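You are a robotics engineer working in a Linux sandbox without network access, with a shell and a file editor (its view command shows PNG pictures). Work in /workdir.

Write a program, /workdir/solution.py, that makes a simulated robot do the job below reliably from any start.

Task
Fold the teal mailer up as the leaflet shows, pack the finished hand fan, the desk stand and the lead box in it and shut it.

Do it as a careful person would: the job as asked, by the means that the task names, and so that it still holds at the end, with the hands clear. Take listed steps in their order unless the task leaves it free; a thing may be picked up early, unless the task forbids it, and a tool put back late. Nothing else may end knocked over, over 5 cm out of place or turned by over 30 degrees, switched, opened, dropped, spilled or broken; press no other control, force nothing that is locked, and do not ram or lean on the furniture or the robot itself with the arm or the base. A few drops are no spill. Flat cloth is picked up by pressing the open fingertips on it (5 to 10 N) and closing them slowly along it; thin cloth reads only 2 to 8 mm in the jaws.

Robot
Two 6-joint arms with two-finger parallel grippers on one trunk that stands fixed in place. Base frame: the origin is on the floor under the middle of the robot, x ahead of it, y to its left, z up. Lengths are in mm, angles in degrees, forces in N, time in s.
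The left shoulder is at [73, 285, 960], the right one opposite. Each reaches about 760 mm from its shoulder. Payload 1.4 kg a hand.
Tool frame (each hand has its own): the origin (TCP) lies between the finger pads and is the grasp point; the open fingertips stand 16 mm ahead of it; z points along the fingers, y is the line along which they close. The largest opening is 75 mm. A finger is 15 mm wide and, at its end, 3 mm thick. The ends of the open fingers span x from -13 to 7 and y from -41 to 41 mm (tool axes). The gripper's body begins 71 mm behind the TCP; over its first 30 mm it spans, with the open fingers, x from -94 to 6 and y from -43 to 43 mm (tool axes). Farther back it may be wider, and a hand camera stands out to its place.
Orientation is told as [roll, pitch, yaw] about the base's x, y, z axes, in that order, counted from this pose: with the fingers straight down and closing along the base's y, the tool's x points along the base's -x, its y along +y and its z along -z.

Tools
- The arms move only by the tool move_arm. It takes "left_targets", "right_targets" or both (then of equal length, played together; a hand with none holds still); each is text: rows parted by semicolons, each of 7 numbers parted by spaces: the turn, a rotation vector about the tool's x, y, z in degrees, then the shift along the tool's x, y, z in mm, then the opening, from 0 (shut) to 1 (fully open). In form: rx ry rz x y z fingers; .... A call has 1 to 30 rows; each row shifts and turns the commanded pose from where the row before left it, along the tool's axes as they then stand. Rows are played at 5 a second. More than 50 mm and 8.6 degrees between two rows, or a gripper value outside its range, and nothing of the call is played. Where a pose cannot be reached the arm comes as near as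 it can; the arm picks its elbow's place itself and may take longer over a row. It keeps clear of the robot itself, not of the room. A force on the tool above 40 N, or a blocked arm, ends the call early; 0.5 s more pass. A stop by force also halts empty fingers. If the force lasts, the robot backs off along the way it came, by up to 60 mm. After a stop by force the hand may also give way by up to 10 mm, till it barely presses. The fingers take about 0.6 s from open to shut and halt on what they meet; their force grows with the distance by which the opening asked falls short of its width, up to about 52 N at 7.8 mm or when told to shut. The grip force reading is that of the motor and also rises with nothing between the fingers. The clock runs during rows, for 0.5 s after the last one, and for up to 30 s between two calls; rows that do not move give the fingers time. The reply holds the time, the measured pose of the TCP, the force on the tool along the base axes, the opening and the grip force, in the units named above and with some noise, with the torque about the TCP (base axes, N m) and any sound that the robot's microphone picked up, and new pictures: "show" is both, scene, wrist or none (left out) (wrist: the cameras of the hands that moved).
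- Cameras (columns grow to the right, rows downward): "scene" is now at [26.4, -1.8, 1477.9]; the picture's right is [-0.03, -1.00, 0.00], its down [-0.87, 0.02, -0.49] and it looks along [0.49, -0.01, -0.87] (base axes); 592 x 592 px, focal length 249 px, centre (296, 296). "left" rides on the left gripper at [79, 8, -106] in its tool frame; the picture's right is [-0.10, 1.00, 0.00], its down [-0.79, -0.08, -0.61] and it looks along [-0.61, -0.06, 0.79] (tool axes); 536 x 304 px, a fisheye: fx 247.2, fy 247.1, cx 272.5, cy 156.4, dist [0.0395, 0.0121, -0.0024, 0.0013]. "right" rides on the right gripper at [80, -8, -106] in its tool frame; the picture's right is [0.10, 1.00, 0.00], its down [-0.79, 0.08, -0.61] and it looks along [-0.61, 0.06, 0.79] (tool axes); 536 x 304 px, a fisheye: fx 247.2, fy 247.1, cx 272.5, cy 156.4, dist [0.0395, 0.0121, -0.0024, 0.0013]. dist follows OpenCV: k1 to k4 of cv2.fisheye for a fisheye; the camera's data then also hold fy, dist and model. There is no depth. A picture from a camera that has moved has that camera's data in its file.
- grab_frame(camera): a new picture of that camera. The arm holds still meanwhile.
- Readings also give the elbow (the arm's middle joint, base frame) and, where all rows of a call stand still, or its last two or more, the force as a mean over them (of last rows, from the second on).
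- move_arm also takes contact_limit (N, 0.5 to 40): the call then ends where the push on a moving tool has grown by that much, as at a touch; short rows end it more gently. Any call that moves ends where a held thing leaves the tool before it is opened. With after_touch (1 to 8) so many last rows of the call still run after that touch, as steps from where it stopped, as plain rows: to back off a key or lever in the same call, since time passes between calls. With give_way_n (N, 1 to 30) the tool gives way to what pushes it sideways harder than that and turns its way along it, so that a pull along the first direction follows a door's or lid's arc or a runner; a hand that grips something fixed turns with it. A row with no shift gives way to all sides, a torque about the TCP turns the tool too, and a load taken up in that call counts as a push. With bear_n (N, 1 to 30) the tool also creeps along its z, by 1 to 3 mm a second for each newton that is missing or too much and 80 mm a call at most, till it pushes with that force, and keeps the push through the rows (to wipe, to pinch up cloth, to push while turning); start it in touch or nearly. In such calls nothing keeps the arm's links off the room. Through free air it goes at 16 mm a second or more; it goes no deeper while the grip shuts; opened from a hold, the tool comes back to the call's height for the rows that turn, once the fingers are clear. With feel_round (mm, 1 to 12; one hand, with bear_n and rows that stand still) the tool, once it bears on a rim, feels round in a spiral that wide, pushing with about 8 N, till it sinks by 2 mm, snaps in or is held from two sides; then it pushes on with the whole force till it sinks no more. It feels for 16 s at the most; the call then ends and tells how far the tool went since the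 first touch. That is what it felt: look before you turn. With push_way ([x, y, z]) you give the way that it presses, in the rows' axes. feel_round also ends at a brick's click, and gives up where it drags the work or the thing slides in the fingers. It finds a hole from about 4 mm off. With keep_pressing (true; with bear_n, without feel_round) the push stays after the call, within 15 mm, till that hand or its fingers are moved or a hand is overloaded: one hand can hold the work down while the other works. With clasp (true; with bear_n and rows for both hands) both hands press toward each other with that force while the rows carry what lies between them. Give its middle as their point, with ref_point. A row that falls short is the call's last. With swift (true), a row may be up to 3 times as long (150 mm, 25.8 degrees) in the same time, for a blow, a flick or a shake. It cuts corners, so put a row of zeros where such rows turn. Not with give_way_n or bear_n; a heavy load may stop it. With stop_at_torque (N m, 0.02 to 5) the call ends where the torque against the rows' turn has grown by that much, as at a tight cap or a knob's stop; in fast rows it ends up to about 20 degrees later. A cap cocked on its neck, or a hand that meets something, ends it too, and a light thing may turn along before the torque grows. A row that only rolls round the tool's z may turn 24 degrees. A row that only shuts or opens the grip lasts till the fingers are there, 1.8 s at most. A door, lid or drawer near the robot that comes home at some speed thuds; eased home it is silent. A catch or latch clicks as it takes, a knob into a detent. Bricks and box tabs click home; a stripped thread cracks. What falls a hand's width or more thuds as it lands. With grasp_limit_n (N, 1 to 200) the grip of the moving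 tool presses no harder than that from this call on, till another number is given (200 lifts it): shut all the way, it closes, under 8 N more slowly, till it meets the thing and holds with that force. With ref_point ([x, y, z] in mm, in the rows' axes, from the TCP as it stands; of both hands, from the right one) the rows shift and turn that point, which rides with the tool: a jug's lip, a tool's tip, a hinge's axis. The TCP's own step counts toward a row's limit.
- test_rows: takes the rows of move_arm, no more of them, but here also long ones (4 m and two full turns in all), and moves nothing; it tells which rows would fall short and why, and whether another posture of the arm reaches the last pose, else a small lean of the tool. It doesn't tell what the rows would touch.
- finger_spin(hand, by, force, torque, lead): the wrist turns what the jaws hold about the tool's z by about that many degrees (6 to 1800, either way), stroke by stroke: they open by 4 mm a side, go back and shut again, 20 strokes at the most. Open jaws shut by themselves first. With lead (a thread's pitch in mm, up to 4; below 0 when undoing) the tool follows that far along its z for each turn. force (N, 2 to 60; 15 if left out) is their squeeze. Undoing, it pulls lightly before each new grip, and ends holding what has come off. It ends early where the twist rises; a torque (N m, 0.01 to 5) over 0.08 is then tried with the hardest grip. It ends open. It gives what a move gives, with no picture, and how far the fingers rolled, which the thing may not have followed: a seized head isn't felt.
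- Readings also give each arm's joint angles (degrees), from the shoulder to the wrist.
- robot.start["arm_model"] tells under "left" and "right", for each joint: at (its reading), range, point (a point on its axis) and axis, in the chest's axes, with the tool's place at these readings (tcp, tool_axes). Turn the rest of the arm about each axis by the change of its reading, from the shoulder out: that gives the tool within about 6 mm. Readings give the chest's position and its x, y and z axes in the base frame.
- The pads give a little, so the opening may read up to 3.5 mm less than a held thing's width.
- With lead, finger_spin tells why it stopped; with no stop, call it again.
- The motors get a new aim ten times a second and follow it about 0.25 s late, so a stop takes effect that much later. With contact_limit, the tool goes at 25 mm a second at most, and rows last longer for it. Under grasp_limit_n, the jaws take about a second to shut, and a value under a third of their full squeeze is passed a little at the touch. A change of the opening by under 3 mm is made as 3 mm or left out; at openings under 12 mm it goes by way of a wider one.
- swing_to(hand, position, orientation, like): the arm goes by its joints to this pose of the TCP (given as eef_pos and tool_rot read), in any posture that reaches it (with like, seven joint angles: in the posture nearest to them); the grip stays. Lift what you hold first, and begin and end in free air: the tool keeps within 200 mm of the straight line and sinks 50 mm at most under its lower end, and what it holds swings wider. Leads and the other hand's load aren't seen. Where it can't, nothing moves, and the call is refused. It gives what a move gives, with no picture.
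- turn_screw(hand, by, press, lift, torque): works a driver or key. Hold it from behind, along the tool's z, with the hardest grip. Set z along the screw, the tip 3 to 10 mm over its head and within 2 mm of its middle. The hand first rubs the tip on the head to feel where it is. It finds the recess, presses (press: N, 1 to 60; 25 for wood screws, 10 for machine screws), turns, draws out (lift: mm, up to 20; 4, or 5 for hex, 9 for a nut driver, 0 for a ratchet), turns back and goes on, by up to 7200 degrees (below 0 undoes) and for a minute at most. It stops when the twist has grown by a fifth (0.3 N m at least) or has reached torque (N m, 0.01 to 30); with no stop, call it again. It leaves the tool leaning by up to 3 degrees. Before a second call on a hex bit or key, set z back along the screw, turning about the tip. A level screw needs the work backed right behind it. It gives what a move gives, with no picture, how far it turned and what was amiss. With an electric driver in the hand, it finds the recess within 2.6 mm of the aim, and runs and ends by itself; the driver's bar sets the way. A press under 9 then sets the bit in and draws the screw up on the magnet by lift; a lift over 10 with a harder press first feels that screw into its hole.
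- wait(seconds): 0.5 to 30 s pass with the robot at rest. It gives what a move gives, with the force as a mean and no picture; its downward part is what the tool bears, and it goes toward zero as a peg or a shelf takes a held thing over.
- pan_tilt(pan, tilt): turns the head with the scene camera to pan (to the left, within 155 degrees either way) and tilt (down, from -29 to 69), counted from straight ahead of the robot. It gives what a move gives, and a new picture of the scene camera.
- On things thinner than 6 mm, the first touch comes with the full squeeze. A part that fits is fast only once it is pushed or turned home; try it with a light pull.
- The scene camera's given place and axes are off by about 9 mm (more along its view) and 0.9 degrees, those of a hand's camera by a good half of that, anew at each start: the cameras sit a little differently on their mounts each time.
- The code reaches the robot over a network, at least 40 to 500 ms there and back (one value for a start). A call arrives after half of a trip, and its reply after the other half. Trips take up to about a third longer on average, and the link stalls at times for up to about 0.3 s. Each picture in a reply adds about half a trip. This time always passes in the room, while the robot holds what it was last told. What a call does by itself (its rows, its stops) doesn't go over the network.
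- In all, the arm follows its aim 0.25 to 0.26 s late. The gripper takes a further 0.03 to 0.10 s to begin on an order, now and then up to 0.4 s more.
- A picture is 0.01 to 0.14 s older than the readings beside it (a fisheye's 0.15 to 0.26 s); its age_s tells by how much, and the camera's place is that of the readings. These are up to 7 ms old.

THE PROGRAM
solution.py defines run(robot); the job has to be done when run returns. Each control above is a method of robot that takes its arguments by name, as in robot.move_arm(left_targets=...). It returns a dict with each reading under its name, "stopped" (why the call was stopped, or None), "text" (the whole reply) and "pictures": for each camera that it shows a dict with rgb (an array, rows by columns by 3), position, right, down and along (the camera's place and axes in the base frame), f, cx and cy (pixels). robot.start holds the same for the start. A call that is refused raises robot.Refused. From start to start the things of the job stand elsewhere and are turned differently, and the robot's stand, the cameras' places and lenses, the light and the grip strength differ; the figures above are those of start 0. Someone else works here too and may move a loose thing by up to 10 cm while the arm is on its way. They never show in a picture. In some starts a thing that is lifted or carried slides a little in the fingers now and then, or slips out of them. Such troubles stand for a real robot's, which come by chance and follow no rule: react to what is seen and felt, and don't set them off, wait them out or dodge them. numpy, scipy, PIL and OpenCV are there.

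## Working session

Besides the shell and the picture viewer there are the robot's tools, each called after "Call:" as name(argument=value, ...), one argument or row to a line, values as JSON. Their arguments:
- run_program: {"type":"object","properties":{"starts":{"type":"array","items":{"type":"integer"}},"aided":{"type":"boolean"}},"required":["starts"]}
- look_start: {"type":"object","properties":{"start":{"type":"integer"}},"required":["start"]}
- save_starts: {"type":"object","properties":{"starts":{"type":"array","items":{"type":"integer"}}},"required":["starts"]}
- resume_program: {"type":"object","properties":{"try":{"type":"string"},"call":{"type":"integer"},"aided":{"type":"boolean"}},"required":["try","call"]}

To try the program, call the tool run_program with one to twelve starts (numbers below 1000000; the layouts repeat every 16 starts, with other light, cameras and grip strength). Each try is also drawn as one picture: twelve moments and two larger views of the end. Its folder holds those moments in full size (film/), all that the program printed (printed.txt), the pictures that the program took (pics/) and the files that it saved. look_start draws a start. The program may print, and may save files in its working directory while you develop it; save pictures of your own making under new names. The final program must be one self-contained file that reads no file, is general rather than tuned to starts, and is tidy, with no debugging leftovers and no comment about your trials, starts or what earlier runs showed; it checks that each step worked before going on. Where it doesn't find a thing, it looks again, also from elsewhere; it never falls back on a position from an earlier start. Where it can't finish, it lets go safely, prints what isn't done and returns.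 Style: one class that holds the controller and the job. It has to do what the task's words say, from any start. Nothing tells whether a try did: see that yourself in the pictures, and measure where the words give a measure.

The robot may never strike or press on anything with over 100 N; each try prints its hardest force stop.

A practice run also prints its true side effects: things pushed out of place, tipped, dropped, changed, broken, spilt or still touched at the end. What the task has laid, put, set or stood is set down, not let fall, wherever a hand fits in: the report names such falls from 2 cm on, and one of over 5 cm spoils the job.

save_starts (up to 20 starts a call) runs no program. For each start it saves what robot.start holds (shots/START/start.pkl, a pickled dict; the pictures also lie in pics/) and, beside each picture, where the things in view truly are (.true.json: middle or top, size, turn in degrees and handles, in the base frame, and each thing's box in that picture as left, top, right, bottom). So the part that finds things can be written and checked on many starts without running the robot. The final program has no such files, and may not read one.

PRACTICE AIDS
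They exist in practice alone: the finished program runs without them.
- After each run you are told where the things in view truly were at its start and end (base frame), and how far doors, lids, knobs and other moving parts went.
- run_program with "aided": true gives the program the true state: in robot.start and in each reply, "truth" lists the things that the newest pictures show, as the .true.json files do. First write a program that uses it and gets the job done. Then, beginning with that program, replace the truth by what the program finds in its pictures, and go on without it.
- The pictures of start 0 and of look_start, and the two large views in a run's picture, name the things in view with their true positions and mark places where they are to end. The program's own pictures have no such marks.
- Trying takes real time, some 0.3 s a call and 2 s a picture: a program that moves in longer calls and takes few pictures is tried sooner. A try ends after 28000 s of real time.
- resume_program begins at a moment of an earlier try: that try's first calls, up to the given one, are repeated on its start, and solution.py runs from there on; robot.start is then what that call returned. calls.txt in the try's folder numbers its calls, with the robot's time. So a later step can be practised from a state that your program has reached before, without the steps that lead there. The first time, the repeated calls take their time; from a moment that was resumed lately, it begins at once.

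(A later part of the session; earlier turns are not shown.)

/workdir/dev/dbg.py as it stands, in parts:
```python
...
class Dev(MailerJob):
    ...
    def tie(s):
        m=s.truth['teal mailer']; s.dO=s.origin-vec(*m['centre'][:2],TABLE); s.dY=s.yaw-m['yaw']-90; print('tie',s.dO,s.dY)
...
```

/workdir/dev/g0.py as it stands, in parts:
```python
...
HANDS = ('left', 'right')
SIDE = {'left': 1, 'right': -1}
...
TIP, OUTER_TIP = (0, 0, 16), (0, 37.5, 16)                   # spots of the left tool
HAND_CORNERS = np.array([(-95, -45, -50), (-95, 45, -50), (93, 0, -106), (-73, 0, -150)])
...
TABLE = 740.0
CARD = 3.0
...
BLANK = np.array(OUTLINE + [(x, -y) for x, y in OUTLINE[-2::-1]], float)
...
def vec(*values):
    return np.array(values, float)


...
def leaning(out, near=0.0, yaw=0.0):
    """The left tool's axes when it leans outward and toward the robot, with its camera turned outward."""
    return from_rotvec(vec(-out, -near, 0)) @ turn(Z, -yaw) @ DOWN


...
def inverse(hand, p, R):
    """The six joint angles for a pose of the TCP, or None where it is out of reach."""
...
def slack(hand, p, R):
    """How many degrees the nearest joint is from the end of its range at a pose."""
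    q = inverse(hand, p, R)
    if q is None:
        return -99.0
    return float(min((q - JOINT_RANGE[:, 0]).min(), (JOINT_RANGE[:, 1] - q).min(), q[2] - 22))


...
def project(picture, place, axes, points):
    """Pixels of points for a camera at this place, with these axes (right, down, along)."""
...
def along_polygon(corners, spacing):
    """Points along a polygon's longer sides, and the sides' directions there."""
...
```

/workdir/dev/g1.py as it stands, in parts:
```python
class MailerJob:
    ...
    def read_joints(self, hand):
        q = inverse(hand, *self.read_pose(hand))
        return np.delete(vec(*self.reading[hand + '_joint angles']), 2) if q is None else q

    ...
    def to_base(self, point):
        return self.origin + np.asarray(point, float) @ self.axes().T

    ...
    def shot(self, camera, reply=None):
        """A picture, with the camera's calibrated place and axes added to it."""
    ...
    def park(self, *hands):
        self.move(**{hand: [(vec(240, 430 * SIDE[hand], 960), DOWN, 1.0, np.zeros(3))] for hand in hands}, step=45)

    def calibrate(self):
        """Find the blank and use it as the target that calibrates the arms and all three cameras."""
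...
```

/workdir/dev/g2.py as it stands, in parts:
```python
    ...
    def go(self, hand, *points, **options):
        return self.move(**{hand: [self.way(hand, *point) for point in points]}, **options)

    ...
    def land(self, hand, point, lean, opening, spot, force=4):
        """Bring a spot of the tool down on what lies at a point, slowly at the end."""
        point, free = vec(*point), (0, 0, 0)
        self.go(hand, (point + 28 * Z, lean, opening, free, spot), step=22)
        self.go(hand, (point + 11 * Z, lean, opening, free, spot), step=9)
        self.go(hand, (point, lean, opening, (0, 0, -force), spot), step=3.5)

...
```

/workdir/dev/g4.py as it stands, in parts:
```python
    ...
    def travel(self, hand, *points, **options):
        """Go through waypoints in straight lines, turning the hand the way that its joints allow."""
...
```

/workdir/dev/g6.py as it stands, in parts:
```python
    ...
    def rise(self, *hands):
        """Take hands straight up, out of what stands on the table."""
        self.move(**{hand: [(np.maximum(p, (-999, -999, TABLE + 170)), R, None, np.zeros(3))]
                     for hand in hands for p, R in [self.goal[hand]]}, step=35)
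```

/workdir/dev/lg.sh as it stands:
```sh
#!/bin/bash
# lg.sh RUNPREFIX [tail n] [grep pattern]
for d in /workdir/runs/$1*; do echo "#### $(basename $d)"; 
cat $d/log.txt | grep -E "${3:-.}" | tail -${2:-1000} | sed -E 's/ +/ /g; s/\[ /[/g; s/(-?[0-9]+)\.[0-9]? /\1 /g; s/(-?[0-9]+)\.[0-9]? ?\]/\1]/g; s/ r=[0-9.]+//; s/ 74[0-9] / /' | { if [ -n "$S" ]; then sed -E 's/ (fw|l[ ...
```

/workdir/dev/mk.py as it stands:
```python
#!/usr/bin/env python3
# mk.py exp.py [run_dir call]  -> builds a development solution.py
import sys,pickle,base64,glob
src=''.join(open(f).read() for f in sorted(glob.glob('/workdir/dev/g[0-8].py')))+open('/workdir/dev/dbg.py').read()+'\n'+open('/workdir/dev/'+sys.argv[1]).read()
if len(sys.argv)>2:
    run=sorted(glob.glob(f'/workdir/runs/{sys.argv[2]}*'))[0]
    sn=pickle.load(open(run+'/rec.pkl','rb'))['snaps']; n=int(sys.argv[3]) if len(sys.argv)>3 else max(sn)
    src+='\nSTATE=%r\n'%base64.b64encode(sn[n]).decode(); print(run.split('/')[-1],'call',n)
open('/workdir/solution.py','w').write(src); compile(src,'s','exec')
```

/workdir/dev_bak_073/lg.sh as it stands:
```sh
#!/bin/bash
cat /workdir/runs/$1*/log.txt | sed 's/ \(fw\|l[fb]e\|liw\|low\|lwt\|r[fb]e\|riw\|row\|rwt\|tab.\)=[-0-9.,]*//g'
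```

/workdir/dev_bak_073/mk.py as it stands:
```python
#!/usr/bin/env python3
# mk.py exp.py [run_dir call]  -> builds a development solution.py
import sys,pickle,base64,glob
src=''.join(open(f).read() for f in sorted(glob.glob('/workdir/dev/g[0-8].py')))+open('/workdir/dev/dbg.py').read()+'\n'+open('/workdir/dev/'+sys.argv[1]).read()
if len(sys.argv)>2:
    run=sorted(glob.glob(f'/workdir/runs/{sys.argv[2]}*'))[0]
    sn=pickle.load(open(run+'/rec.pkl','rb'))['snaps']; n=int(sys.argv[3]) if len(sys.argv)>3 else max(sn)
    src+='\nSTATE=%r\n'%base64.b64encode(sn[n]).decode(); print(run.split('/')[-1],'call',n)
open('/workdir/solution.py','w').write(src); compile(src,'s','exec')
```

```bash
cd /workdir; cat > dev/e31.py <<'E'
def exp(s):
    s.calibrate(); s.tie(); rng=np.random.default_rng(3)
    pts=along_polygon(np.c_[BLANK,np.full(len(BLANK),CARD)],6)[0]; pts=s.to_base(pts)
    for h in HANDS:
        pic=s.shot(h); m=vec(1,SIDE[h],1); V=[]
        for _ in range(4000):
            R=leaning(rng.uniform(-20,85),rng.uniform(-30,45),rng.uniform(-60,130))*m*m[:,None]
            p=vec(rng.uniform(270,640),rng.uniform(-50,380),TABLE+rng.uniform(60,190))*m-16*R[:,2]
            c=p+HAND_CORNERS@R.T
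            if c[:,2].min()<TABLE+70 or c[:,0].min()<215 or c[:,0].max()>s.origin[0]+300 or slack(h,p,R)<10: continue
            q=inverse(h,p,R)
            if abs(q[4]-90)>68: continue
            uv=project(pic,p+R@pic['mount'][0],R@pic['mount'][1],pts)
            if ((uv>10)&(uv<(526,294))).all(1).sum()>=130: V.append((q,p,R))
            if len(V)==26: break
        q0=s.read_joints(h)
        while V:
            q0,p,R=V.pop(int(np.argmin([np.abs((v[0]-q0)*(2,2,2,1,1,0.7)).sum() for v in V])))
            s.travel(h,(p,R,1.0),(p,R),step=45); s.shot(h)
        s.rise(h)
        for pt,lean in (((0,150),(10,5,20)),((190,70),(20,15,60)),((0,20),(5,10,0))):
            s.go(h,((*pt,90),lean,0),step=40); s.land(h,(*pt,3),lean,0,TIP,3); s.shot(h)
            s.go(h,((*pt,3),lean,0,(0,0,-11)),step=6); s.shot(h); s.go(h,((*pt,3),lean),((*pt,90),lean),step=30)
        s.park(h)
E
python3 dev/mk.py e31.py
```

```text
(no output)
```

Call:
run_program(
  starts=[1,10,12,3],
  aided=true,
)

```text
start 1: the program ran to its end; ended at 254 s after 179 calls; force stops 0; side effects: none; picture: runs/076_start1/film.png
truly, at the start (base frame, mm): teal mailer middle [417.0, -3.0, 741.0], turned -65.0 degrees; finished hand fan middle [507.0, 414.0, 762.0], turned 165.0 degrees; teal mailer inside top [420.0, -1.0, 743.0], turned -65.0 degrees; desk stand middle [375.0, -258.0, 753.0], turned -84.0 degrees; lead box middle [651.0, -118.0, 751.0], turned 3.0 degrees; teal mailer left inner wall middle [324.0, 194.0, 741.0], turned to 0.0 degrees (shut 90.0, open 0.0); teal mailer left wall top middle [339.0, 162.0, 741.0], turned to 0.0 degrees (shut 90.0, open 0.0); teal mailer front wall middle [330.0, -44.0, 741.0], turned to 0.0 degrees (shut 90.0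, open 0.0); teal mailer left outer wall middle [355.0, 129.0, 741.0], turned to 0.0 degrees (shut 90.0, open 0.0); teal mailer left back ear middle [444.0, 163.0, 741.0], turned to 0.0 degrees (shut 90.0, open 0.0); teal mailer right front ear middle [390.0, -169.0, 741.0], turned to -0.0 degrees (shut 90.0, open 0.0); teal mailer left front ear middle [272.0, 82.0, 741.0], turned to -0.0 degrees (shut 90.0, open 0.0); teal mailer right outer wall middle [479.0, -135.0, 741.0], turned to 0.0 degrees (shut 90.0, open 0.0); teal mailer left lid wing middle [537.0, 193.0, 741.0], turned to 0.0 degrees (shut 90.0, open 0.0); teal mailer right wall top middle [494.0, -167.0, 741.0], turned to 0.0 degrees (shut 90.0, open 0.0); teal mailer back wall middle [504.0, 38.0, 741.0], turned to -0.0 degrees (shut 90.0, open 0.0)
truly, at the end (base frame, mm): teal mailer middle [420.0, -1.0, 741.0], turned -65.0 degrees; finished hand fan middle [507.0, 414.0, 762.0], turned 165.0 degrees; teal mailer inside top [424.0, 1.0, 743.0], turned -65.0 degrees; desk stand middle [375.0, -258.0, 753.0], turned -84.0 degrees; lead box middle [651.0, -118.0, 751.0], turned 3.0 degrees; folded orange t-shirt middle [460.0, -474.0, 769.0], turned -89.0 degrees; folded orange t-shirt middle [466.0, -482.0, 749.0], turned -91.0 degrees; teal mailer left inner wall middle [327.0, 195.0, 742.0], turned to -0.0 degrees (shut 90.0, open 0.0); black charging lead middle [379.0, 663.0, 742.0]; teal mailer left wall top middle [342.0, 163.0, 742.0], turned to 0.4 degrees (shut 90.0, open 0.0); teal mailer left outer wall middle [357.0, 131.0, 742.0], turned to 0.0 degrees (shut 90.0, open 0.0); teal mailer right front ear middle [393.0, -167.0, 742.0], turned to 0.0 degrees (shut 90.0, open 0.0); teal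 mailer left back ear middle [447.0, 165.0, 742.0], turned to 0.0 degrees (shut 90.0, open 0.0); narrow black plug middle [501.0, 639.0, 745.0], turned -90.0 degrees; teal mailer left front ear middle [275.0, 83.0, 742.0], turned to 0.0 degrees (shut 90.0, open 0.0); wide black plug middle [502.0, 686.0, 745.0], turned -90.0 degrees
truly, parts that move: teal mailer left inner wall turns from 90 (shut) to 0 (open) degrees: 0 at the start, 0 to 0 on the way, -0 at the end; teal mailer left wall top turns from 90 (shut) to 0 (open) degrees: 0 at the start, 0 to 0.4 on the way, 0.4 at the end; teal mailer front wall turns from 90 (shut) to 0 (open) degrees: 0 at the start, 0 to 0 on the way, 0 at the end; teal mailer left outer wall turns from 90 (shut) to 0 (open) degrees: 0 at the start, 0 to 0 on the way, 0 at the end; teal mailer left back ear turns from 90 (shut) to 0 (open) degrees: 0 at the start, 0 to 0 on the way, 0 at the end; teal mailer right front ear turns from 90 (shut) to 0 (open) degrees: -0 at the start, -0 to -0 on the way, 0 at the end; teal mailer left front ear turns from 90 (shut) to 0 (open) degrees: -0 at the start, -0 to -0 on the way, 0 at the end; teal mailer right outer wall turns from 90 (shut) to 0 (open) degrees: 0 at the start, 0 to 0 on the way, 0 at the end

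start 10: the program ran to its end; ended at 250 s after 183 calls; force stops 0; side effects: none; picture: runs/076_start10/film.png
truly, at the start (base frame, mm): teal mailer middle [395.0, 107.0, 741.0], turned -100.0 degrees; finished hand fan middle [456.0, 464.0, 762.0], turned -155.0 degrees; teal mailer inside top [399.0, 107.0, 743.0], turned -100.0 degrees; desk stand middle [418.0, -201.0, 753.0], turned -65.0 degrees; lead box middle [625.0, -131.0, 751.0], turned 55.0 degrees; teal mailer left front ear middle [324.0, 260.0, 741.0], turned to -0.0 degrees (shut 90.0, open 0.0); teal mailer right front ear middle [277.0, -13.0, 741.0], turned to -0.0 degrees (shut 90.0, open 0.0); teal mailer left outer wall middle [419.0, 251.0, 741.0], turned to 0.0 degrees (shut 90.0, open 0.0); teal mailer front wall middle [300.0, 123.0, 741.0], turned to 0.0 degrees (shut 90.0, open 0.0); teal mailer right wall top middle [364.0, -72.0, 741.0], turned to 0.0 degrees (shut 90.0, open 0.0); teal mailer right inner wall middle [358.0, -107.0, 741.0], turned to 0.0 degrees (shut 90.0, open 0.0); teal mailer right outer wall middle [370.0, -37.0, 741.0], turned to 0.0 degrees (shut 90.0, open 0.0); teal mailer left wall top middle [425.0, 286.0, 741.0], turned to 0.0 degrees (shut 90.0, open 0.0); teal mailer left inner wall middle [431.0, 321.0, 741.0], turned to 0.0 degrees (shut 90.0, open 0.0); teal mailer left back ear middle [512.0, 228.0, 741.0], turned to 0.0 degrees (shut 90.0, open 0.0); teal mailer right back ear middle [465.0, -45.0, 741.0], turned to 0.0 degrees (shut 90.0, open 0.0)
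truly, at the end (base frame, mm): teal mailer middle [395.0, 107.0, 741.0], turned -100.0 degrees; finished hand fan middle [456.0, 464.0, 762.0], turned -155.0 degrees; teal mailer inside top [399.0, 107.0, 743.0], turned -100.0 degrees; desk stand middle [418.0, -201.0, 753.0], turned -65.0 degrees; lead box middle [625.0, -131.0, 751.0], turned 55.0 degrees; folded orange t-shirt middle [460.0, -424.0, 769.0], turned -89.0 degrees; folded orange t-shirt middle [466.0, -432.0, 749.0], turned -91.0 degrees; teal mailer left front ear middle [324.0, 260.0, 742.0], turned to 0.0 degrees (shut 90.0, open 0.0); teal mailer left inner wall middle [431.0, 321.0, 742.0], turned to -0.0 degrees (shut 90.0, open 0.0); teal mailer left wall top middle [425.0, 287.0, 742.0], turned to 0.3 degrees (shut 90.0, open 0.0); teal mailer left outer wall middle [419.0, 251.0, 742.0], turned to 0.0 degrees (shut 90.0, open 0.0); black charging lead middle [379.0, 713.0, 742.0]; teal mailer front wall middle [300.0, 123.0, 742.0], turned to 0.0 degrees (shut 90.0, open 0.0); teal mailer right inner wall middle [358.0, -107.0, 742.0], turned to -0.0 degrees (shut 90.0, open 0.0); teal mailer left back ear middle [512.0, 228.0, 742.0], turned to 0.1 degrees (shut 90.0, open 0.0); teal mailer right wall top middle [364.0, -72.0, 742.0], turned to 0.4 degrees (shut 90.0, open 0.0)
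truly, parts that move: teal mailer left front ear turns from 90 (shut) to 0 (open) degrees: -0 at the start, -0 to -0 on the way, 0 at the end; teal mailer right front ear turns from 90 (shut) to 0 (open) degrees: -0 at the start, -0 to -0 on the way, 0 at the end; teal mailer left outer wall turns from 90 (shut) to 0 (open) degrees: 0 at the start, 0 to 0 on the way, 0 at the end; teal mailer front wall turns from 90 (shut) to 0 (open) degrees: 0 at the start, 0 to 0 on the way, 0 at the end; teal mailer right wall top turns from 90 (shut) to 0 (open) degrees: 0 at the start, 0 to 0.4 on the way, 0.4 at the end; teal mailer right inner wall turns from 90 (shut) to 0 (open) degrees: 0 at the start, 0 to 0 on the way, -0 at the end; teal mailer right outer wall turns from 90 (shut) to 0 (open) degrees: 0 at the start, 0 to 0 on the way, 0 at the end; teal mailer left wall top turns from 90 (shut) to 0 (open) degrees: 0 at the start, 0 to 0.3 on the way, 0.3 at the end

start 12: the program ran to its end; ended at 252 s after 180 calls; force stops 0; side effects: none; picture: runs/076_start12/film.png
truly, at the start (base frame, mm): teal mailer middle [390.0, -35.0, 741.0], turned -60.0 degrees; finished hand fan middle [712.0, 297.0, 762.0], turned 38.0 degrees; teal mailer inside top [394.0, -33.0, 743.0], turned -60.0 degrees; desk stand middle [319.0, -350.0, 753.0], turned 114.0 degrees; lead box middle [567.0, -337.0, 751.0], turned -130.0 degrees; teal mailer left outer wall middle [317.0, 91.0, 741.0], turned to 0.0 degrees (shut 90.0, open 0.0); teal mailer left wall top middle [299.0, 122.0, 741.0], turned to 0.0 degrees (shut 90.0, open 0.0); teal mailer right front ear middle [378.0, -203.0, 741.0], turned to -0.0 degrees (shut 90.0, open 0.0); teal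 mailer left inner wall middle [281.0, 152.0, 741.0], turned to 0.0 degrees (shut 90.0, open 0.0); teal mailer left back ear middle [403.0, 132.0, 741.0], turned to 0.0 degrees (shut 90.0, open 0.0); teal mailer left front ear middle [238.0, 37.0, 741.0], turned to -0.0 degrees (shut 90.0, open 0.0); teal mailer front wall middle [307.0, -84.0, 741.0], turned to 0.0 degrees (shut 90.0, open 0.0); teal mailer right outer wall middle [464.0, -161.0, 741.0], turned to 0.0 degrees (shut 90.0, open 0.0); teal mailer right wall top middle [482.0, -192.0, 741.0], turned to 0.0 degrees (shut 90.0, open 0.0); teal mailer back wall middle [474.0, 13.0, 741.0], turned to -0.0 degrees (shut 90.0, open 0.0); teal mailer right inner wall middle [500.0, -223.0, 741.0], turned to 0.0 degrees (shut 90.0, open 0.0)
truly, at the end (base frame, mm): teal mailer middle [390.0, -35.0, 741.0], turned -60.0 degrees; finished hand fan middle [712.0, 297.0, 762.0], turned 38.0 degrees; teal mailer inside top [394.0, -33.0, 743.0], turned -60.0 degrees; desk stand middle [319.0, -350.0, 753.0], turned 114.0 degrees; lead box middle [567.0, -337.0, 751.0], turned -130.0 degrees; black charging lead middle [379.0, 563.0, 742.0]; folded orange t-shirt middle [460.0, -574.0, 769.0], turned -89.0 degrees; folded orange t-shirt middle [466.0, -582.0, 749.0], turned -91.0 degrees; narrow black plug middle [501.0, 538.0, 745.0], turned -90.0 degrees; teal mailer right front ear middle [378.0, -203.0, 742.0], turned to 0.0 degrees (shut 90.0, open 0.0); teal mailer left inner wall middle [281.0, 152.0, 742.0], turned to -0.0 degrees (shut 90.0, open 0.0); wide black plug middle [502.0, 586.0, 745.0], turned -90.0 degrees; teal mailer left wall top middle [299.0, 122.0, 742.0], turned to 0.4 degrees (shut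 90.0, open 0.0); teal mailer left back ear middle [403.0, 133.0, 742.0], turned to 0.1 degrees (shut 90.0, open 0.0); teal mailer right inner wall middle [500.0, -223.0, 742.0], turned to -0.0 degrees (shut 90.0, open 0.0); teal mailer left outer wall middle [317.0, 91.0, 741.0], turned to 0.0 degrees (shut 90.0, open 0.0)
truly, parts that move: teal mailer left outer wall turns from 90 (shut) to 0 (open) degrees: 0 at the start, 0 to 0 on the way, 0 at the end; teal mailer left wall top turns from 90 (shut) to 0 (open) degrees: 0 at the start, 0 to 0.4 on the way, 0.4 at the end; teal mailer right front ear turns from 90 (shut) to 0 (open) degrees: -0 at the start, -0 to -0 on the way, 0 at the end; teal mailer left inner wall turns from 90 (shut) to 0 (open) degrees: 0 at the start, 0 to 0 on the way, -0 at the end; teal mailer left back ear turns from 90 (shut) to 0 (open) degrees: 0 at the start, 0 to 0.1 on the way, 0.1 at the end; teal mailer left front ear turns from 90 (shut) to 0 (open) degrees: -0 at the start, -0 to -0 on the way, 0 at the end; teal mailer front wall turns from 90 (shut) to 0 (open) degrees: 0 at the start, 0 to 0 on the way, 0 at the end; teal mailer right outer wall turns from 90 (shut) to 0 (open) degrees: 0 at the start, 0 to 0 on the way, 0 at the end

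start 3: the program ran to its end; ended at 246 s after 182 calls; force stops 0; side effects: none; picture: runs/076_start3/film.png
truly, at the start (base frame, mm): teal mailer middle [350.0, 96.0, 741.0], turned -118.0 degrees; finished hand fan middle [426.0, 397.0, 762.0], turned -12.0 degrees; teal mailer inside top [353.0, 94.0, 743.0], turned -118.0 degrees; desk stand middle [368.0, -256.0, 753.0], turned 163.0 degrees; lead box middle [623.0, -174.0, 751.0], turned 146.0 degrees; teal mailer right back ear middle [369.0, -71.0, 741.0], turned to 0.0 degrees (shut 90.0, open 0.0); teal mailer right wall top middle [265.0, -65.0, 741.0], turned to 0.0 degrees (shut 90.0, open 0.0); teal mailer right outer wall middle [282.0, -33.0, 741.0], turned to 0.0 degrees (shut 90.0, open 0.0); teal mailer right inner wall middle [249.0, -96.0, 741.0], turned to 0.0 degrees (shut 90.0, open 0.0); teal mailer left outer wall middle [418.0, 225.0, 741.0], turned to 0.0 degrees (shut 90.0, open 0.0); teal mailer left front ear middle [330.0, 263.0, 741.0], turned to -0.0 degrees (shut 90.0, open 0.0); teal mailer front wall middle [265.0, 141.0, 741.0], turned to 0.0 degrees (shut 90.0, open 0.0); teal mailer left wall top middle [435.0, 257.0, 741.0], turned to 0.0 degrees (shut 90.0, open 0.0); teal mailer right lid wing middle [461.0, -106.0, 741.0], turned to 0.0 degrees (shut 90.0, open 0.0); teal mailer left back ear middle [499.0, 174.0, 741.0], turned to 0.0 degrees (shut 90.0, open 0.0); teal mailer back wall middle [435.0, 51.0, 741.0], turned to -0.0 degrees (shut 90.0, open 0.0)
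truly, at the end (base frame, mm): teal mailer middle [350.0, 96.0, 741.0], turned -118.0 degrees; finished hand fan middle [426.0, 397.0, 762.0], turned -12.0 degrees; teal mailer inside top [353.0, 94.0, 743.0], turned -118.0 degrees; desk stand middle [368.0, -256.0, 753.0], turned 163.0 degrees; lead box middle [623.0, -174.0, 751.0], turned 146.0 degrees; folded orange t-shirt middle [410.0, -474.0, 769.0], turned -89.0 degrees; folded orange t-shirt middle [416.0, -482.0, 749.0], turned -91.0 degrees; teal mailer left front ear middle [330.0, 263.0, 742.0], turned to 0.0 degrees (shut 90.0, open 0.0); black charging lead middle [329.0, 663.0, 742.0]; teal mailer left inner wall middle [451.0, 288.0, 742.0], turned to -0.0 degrees (shut 90.0, open 0.0); teal mailer left wall top middle [435.0, 257.0, 742.0], turned to 0.3 degrees (shut 90.0, open 0.0); teal mailer left outer wall middle [418.0, 225.0, 742.0], turned to 0.0 degrees (shut 90.0, open 0.0); narrow black plug middle [451.0, 638.0, 745.0], turned -90.0 degrees; teal mailer front wall middle [265.0, 141.0, 742.0], turned to 0.0 degrees (shut 90.0, open 0.0); teal mailer right inner wall middle [249.0, -96.0, 742.0], turned to -0.0 degrees (shut 90.0, open 0.0); teal mailer right wall top middle [265.0, -65.0, 742.0], turned to -0.0 degrees (shut 90.0, open 0.0)
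truly, parts that move: teal mailer right back ear turns from 90 (shut) to 0 (open) degrees: 0 at the start, 0 to 0.1 on the way, 0.1 at the end; teal mailer right wall top turns from 90 (shut) to 0 (open) degrees: 0 at the start, 0 to 0 on the way, -0 at the end; teal mailer right outer wall turns from 90 (shut) to 0 (open) degrees: 0 at the start, 0 to 0 on the way, 0 at the end; teal mailer right inner wall turns from 90 (shut) to 0 (open) degrees: 0 at the start, 0 to 0 on the way, -0 at the end; teal mailer left outer wall turns from 90 (shut) to 0 (open) degrees: 0 at the start, 0 to 0 on the way, 0 at the end; teal mailer left front ear turns from 90 (shut) to 0 (open) degrees: -0 at the start, -0 to -0 on the way, 0 at the end; teal mailer front wall turns from 90 (shut) to 0 (open) degrees: 0 at the start, 0 to 0 on the way, 0 at the end; teal mailer left wall top turns from 90 (shut) to 0 (open) degrees: 0 at the start, 0 to 0.3 on the way, 0.3 at the end
```

```bash
cd /workdir; dev/lg.sh 076 8; python3 dev/cal.py 076
```

```text
#### 076_start1
calibrated 8 1.47 4.01 [405 8 ] 26.742489371856312
tie [-11 11 0 ] 1.7424893718563084
== MARK end call 179 t 254.1
#### 076_start10
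calibrated 10 1.76 5.24 [399 104 ] -10.647238354980468
tie [4 -3 0 ] -0.6472383549804732
== MARK end call 183 t 250.1
#### 076_start12
calibrated 9 1.16 3 [387 -22 ] 32.029411705084314
tie [-2 12 0 ] 2.029411705084314
== MARK end call 180 t 252.3
#### 076_start3
calibrated 10 1.11 3.39 [338 92 ] -28.309735192371917
tie [-11 -3 0 ] -0.3097351923719174
 # 160 right hand out of reach, row 2 (row 2: the arm would meet the robot's body; short by 6 mm and 0 degrees)
 # 161 right hand out of reach, row 1 (row 1: the arm would meet the robot's body; short by 10 mm and 1 degrees)
 # 163 right hand out of reach, row 1 (row 1: the arm would meet the robot's body; short by 13 mm and 1 degrees)
 # 165 right hand out of reach, row 1 (row 1: the arm would meet the robot's body; short by 25 mm and 2 degrees)
== MARK end call 182 t 245.8
076_start1 SLLLLRRRLLLLLLLLLLLLLLLLLLLLLLLLLLLLLLLLLRRRRRRRRRRRRRRRRRRRRRRRRRRRRRRRRR
076_start10 SLLLLLRRRRLLLLLLLLLLLLLLLLLLLLLLLLLLLLLLLLLRRRRRRRRRRRRRRRRRRRRRRRRRRRRRRRRR
076_start12 SLLLLRRRRLLLLLLLLLLLLLLLLLLLLLLLLLLLLLLLLLRRRRRRRRRRRRRRRRRRRRRRRRRRRRRRRRR
076_start3 SLLLLLRRRRLLLLLLLLLLLLLLLLLLLLLLLLLLLLLLLLLRRRRRRRRRRRRRRRRRRRRRRRRRRRRRRRRR
```

```bash
cd /workdir; ls dev; wc -l dev/g*.py dev/dbg.py
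```

```text
all.py
base.py
cal.py
cl.py
col.py
ctl.py
dbg.py
e1.py
e10.py
e11.py
e12.py
e13.py
e14.py
e15.py
e16.py
e17.py
e18.py
e19.py
e2.py
e20.py
e21.py
e22.py
e22_ok.py
e3.py
e30.py
e31.py
e4.py
e5.py
e6.py
e7.py
e8.py
e9.py
fit0.py
fit1.py
fitf.py
fitk.py
fitk2.py
fitk3.py
fits.pkl
g0.py
g1.py
g2.py
g3.py
g4.py
g5.py
g6.py
g7.py
geo.py
jq.py
kin.py
layouts.pkl
lg.sh
mk.py
mk.sh
off.py
offs.pkl
old_g2_a.txt
old_g2_b.txt
ov.py
plan.py
rr.py
sheet.py
sights
sim.py
summ.py
t.py
t2.py
t_ik.py
tips.py
tk.py
tp.py
tr.py
vis.py
  309 dev/g0.py
  331 dev/g1.py
  202 dev/g2.py
  170 dev/g3.py
  199 dev/g4.py
  137 dev/g5.py
  120 dev/g6.py
   50 dev/g7.py
   16 dev/geo.py
   87 dev/dbg.py
 1621 total
```

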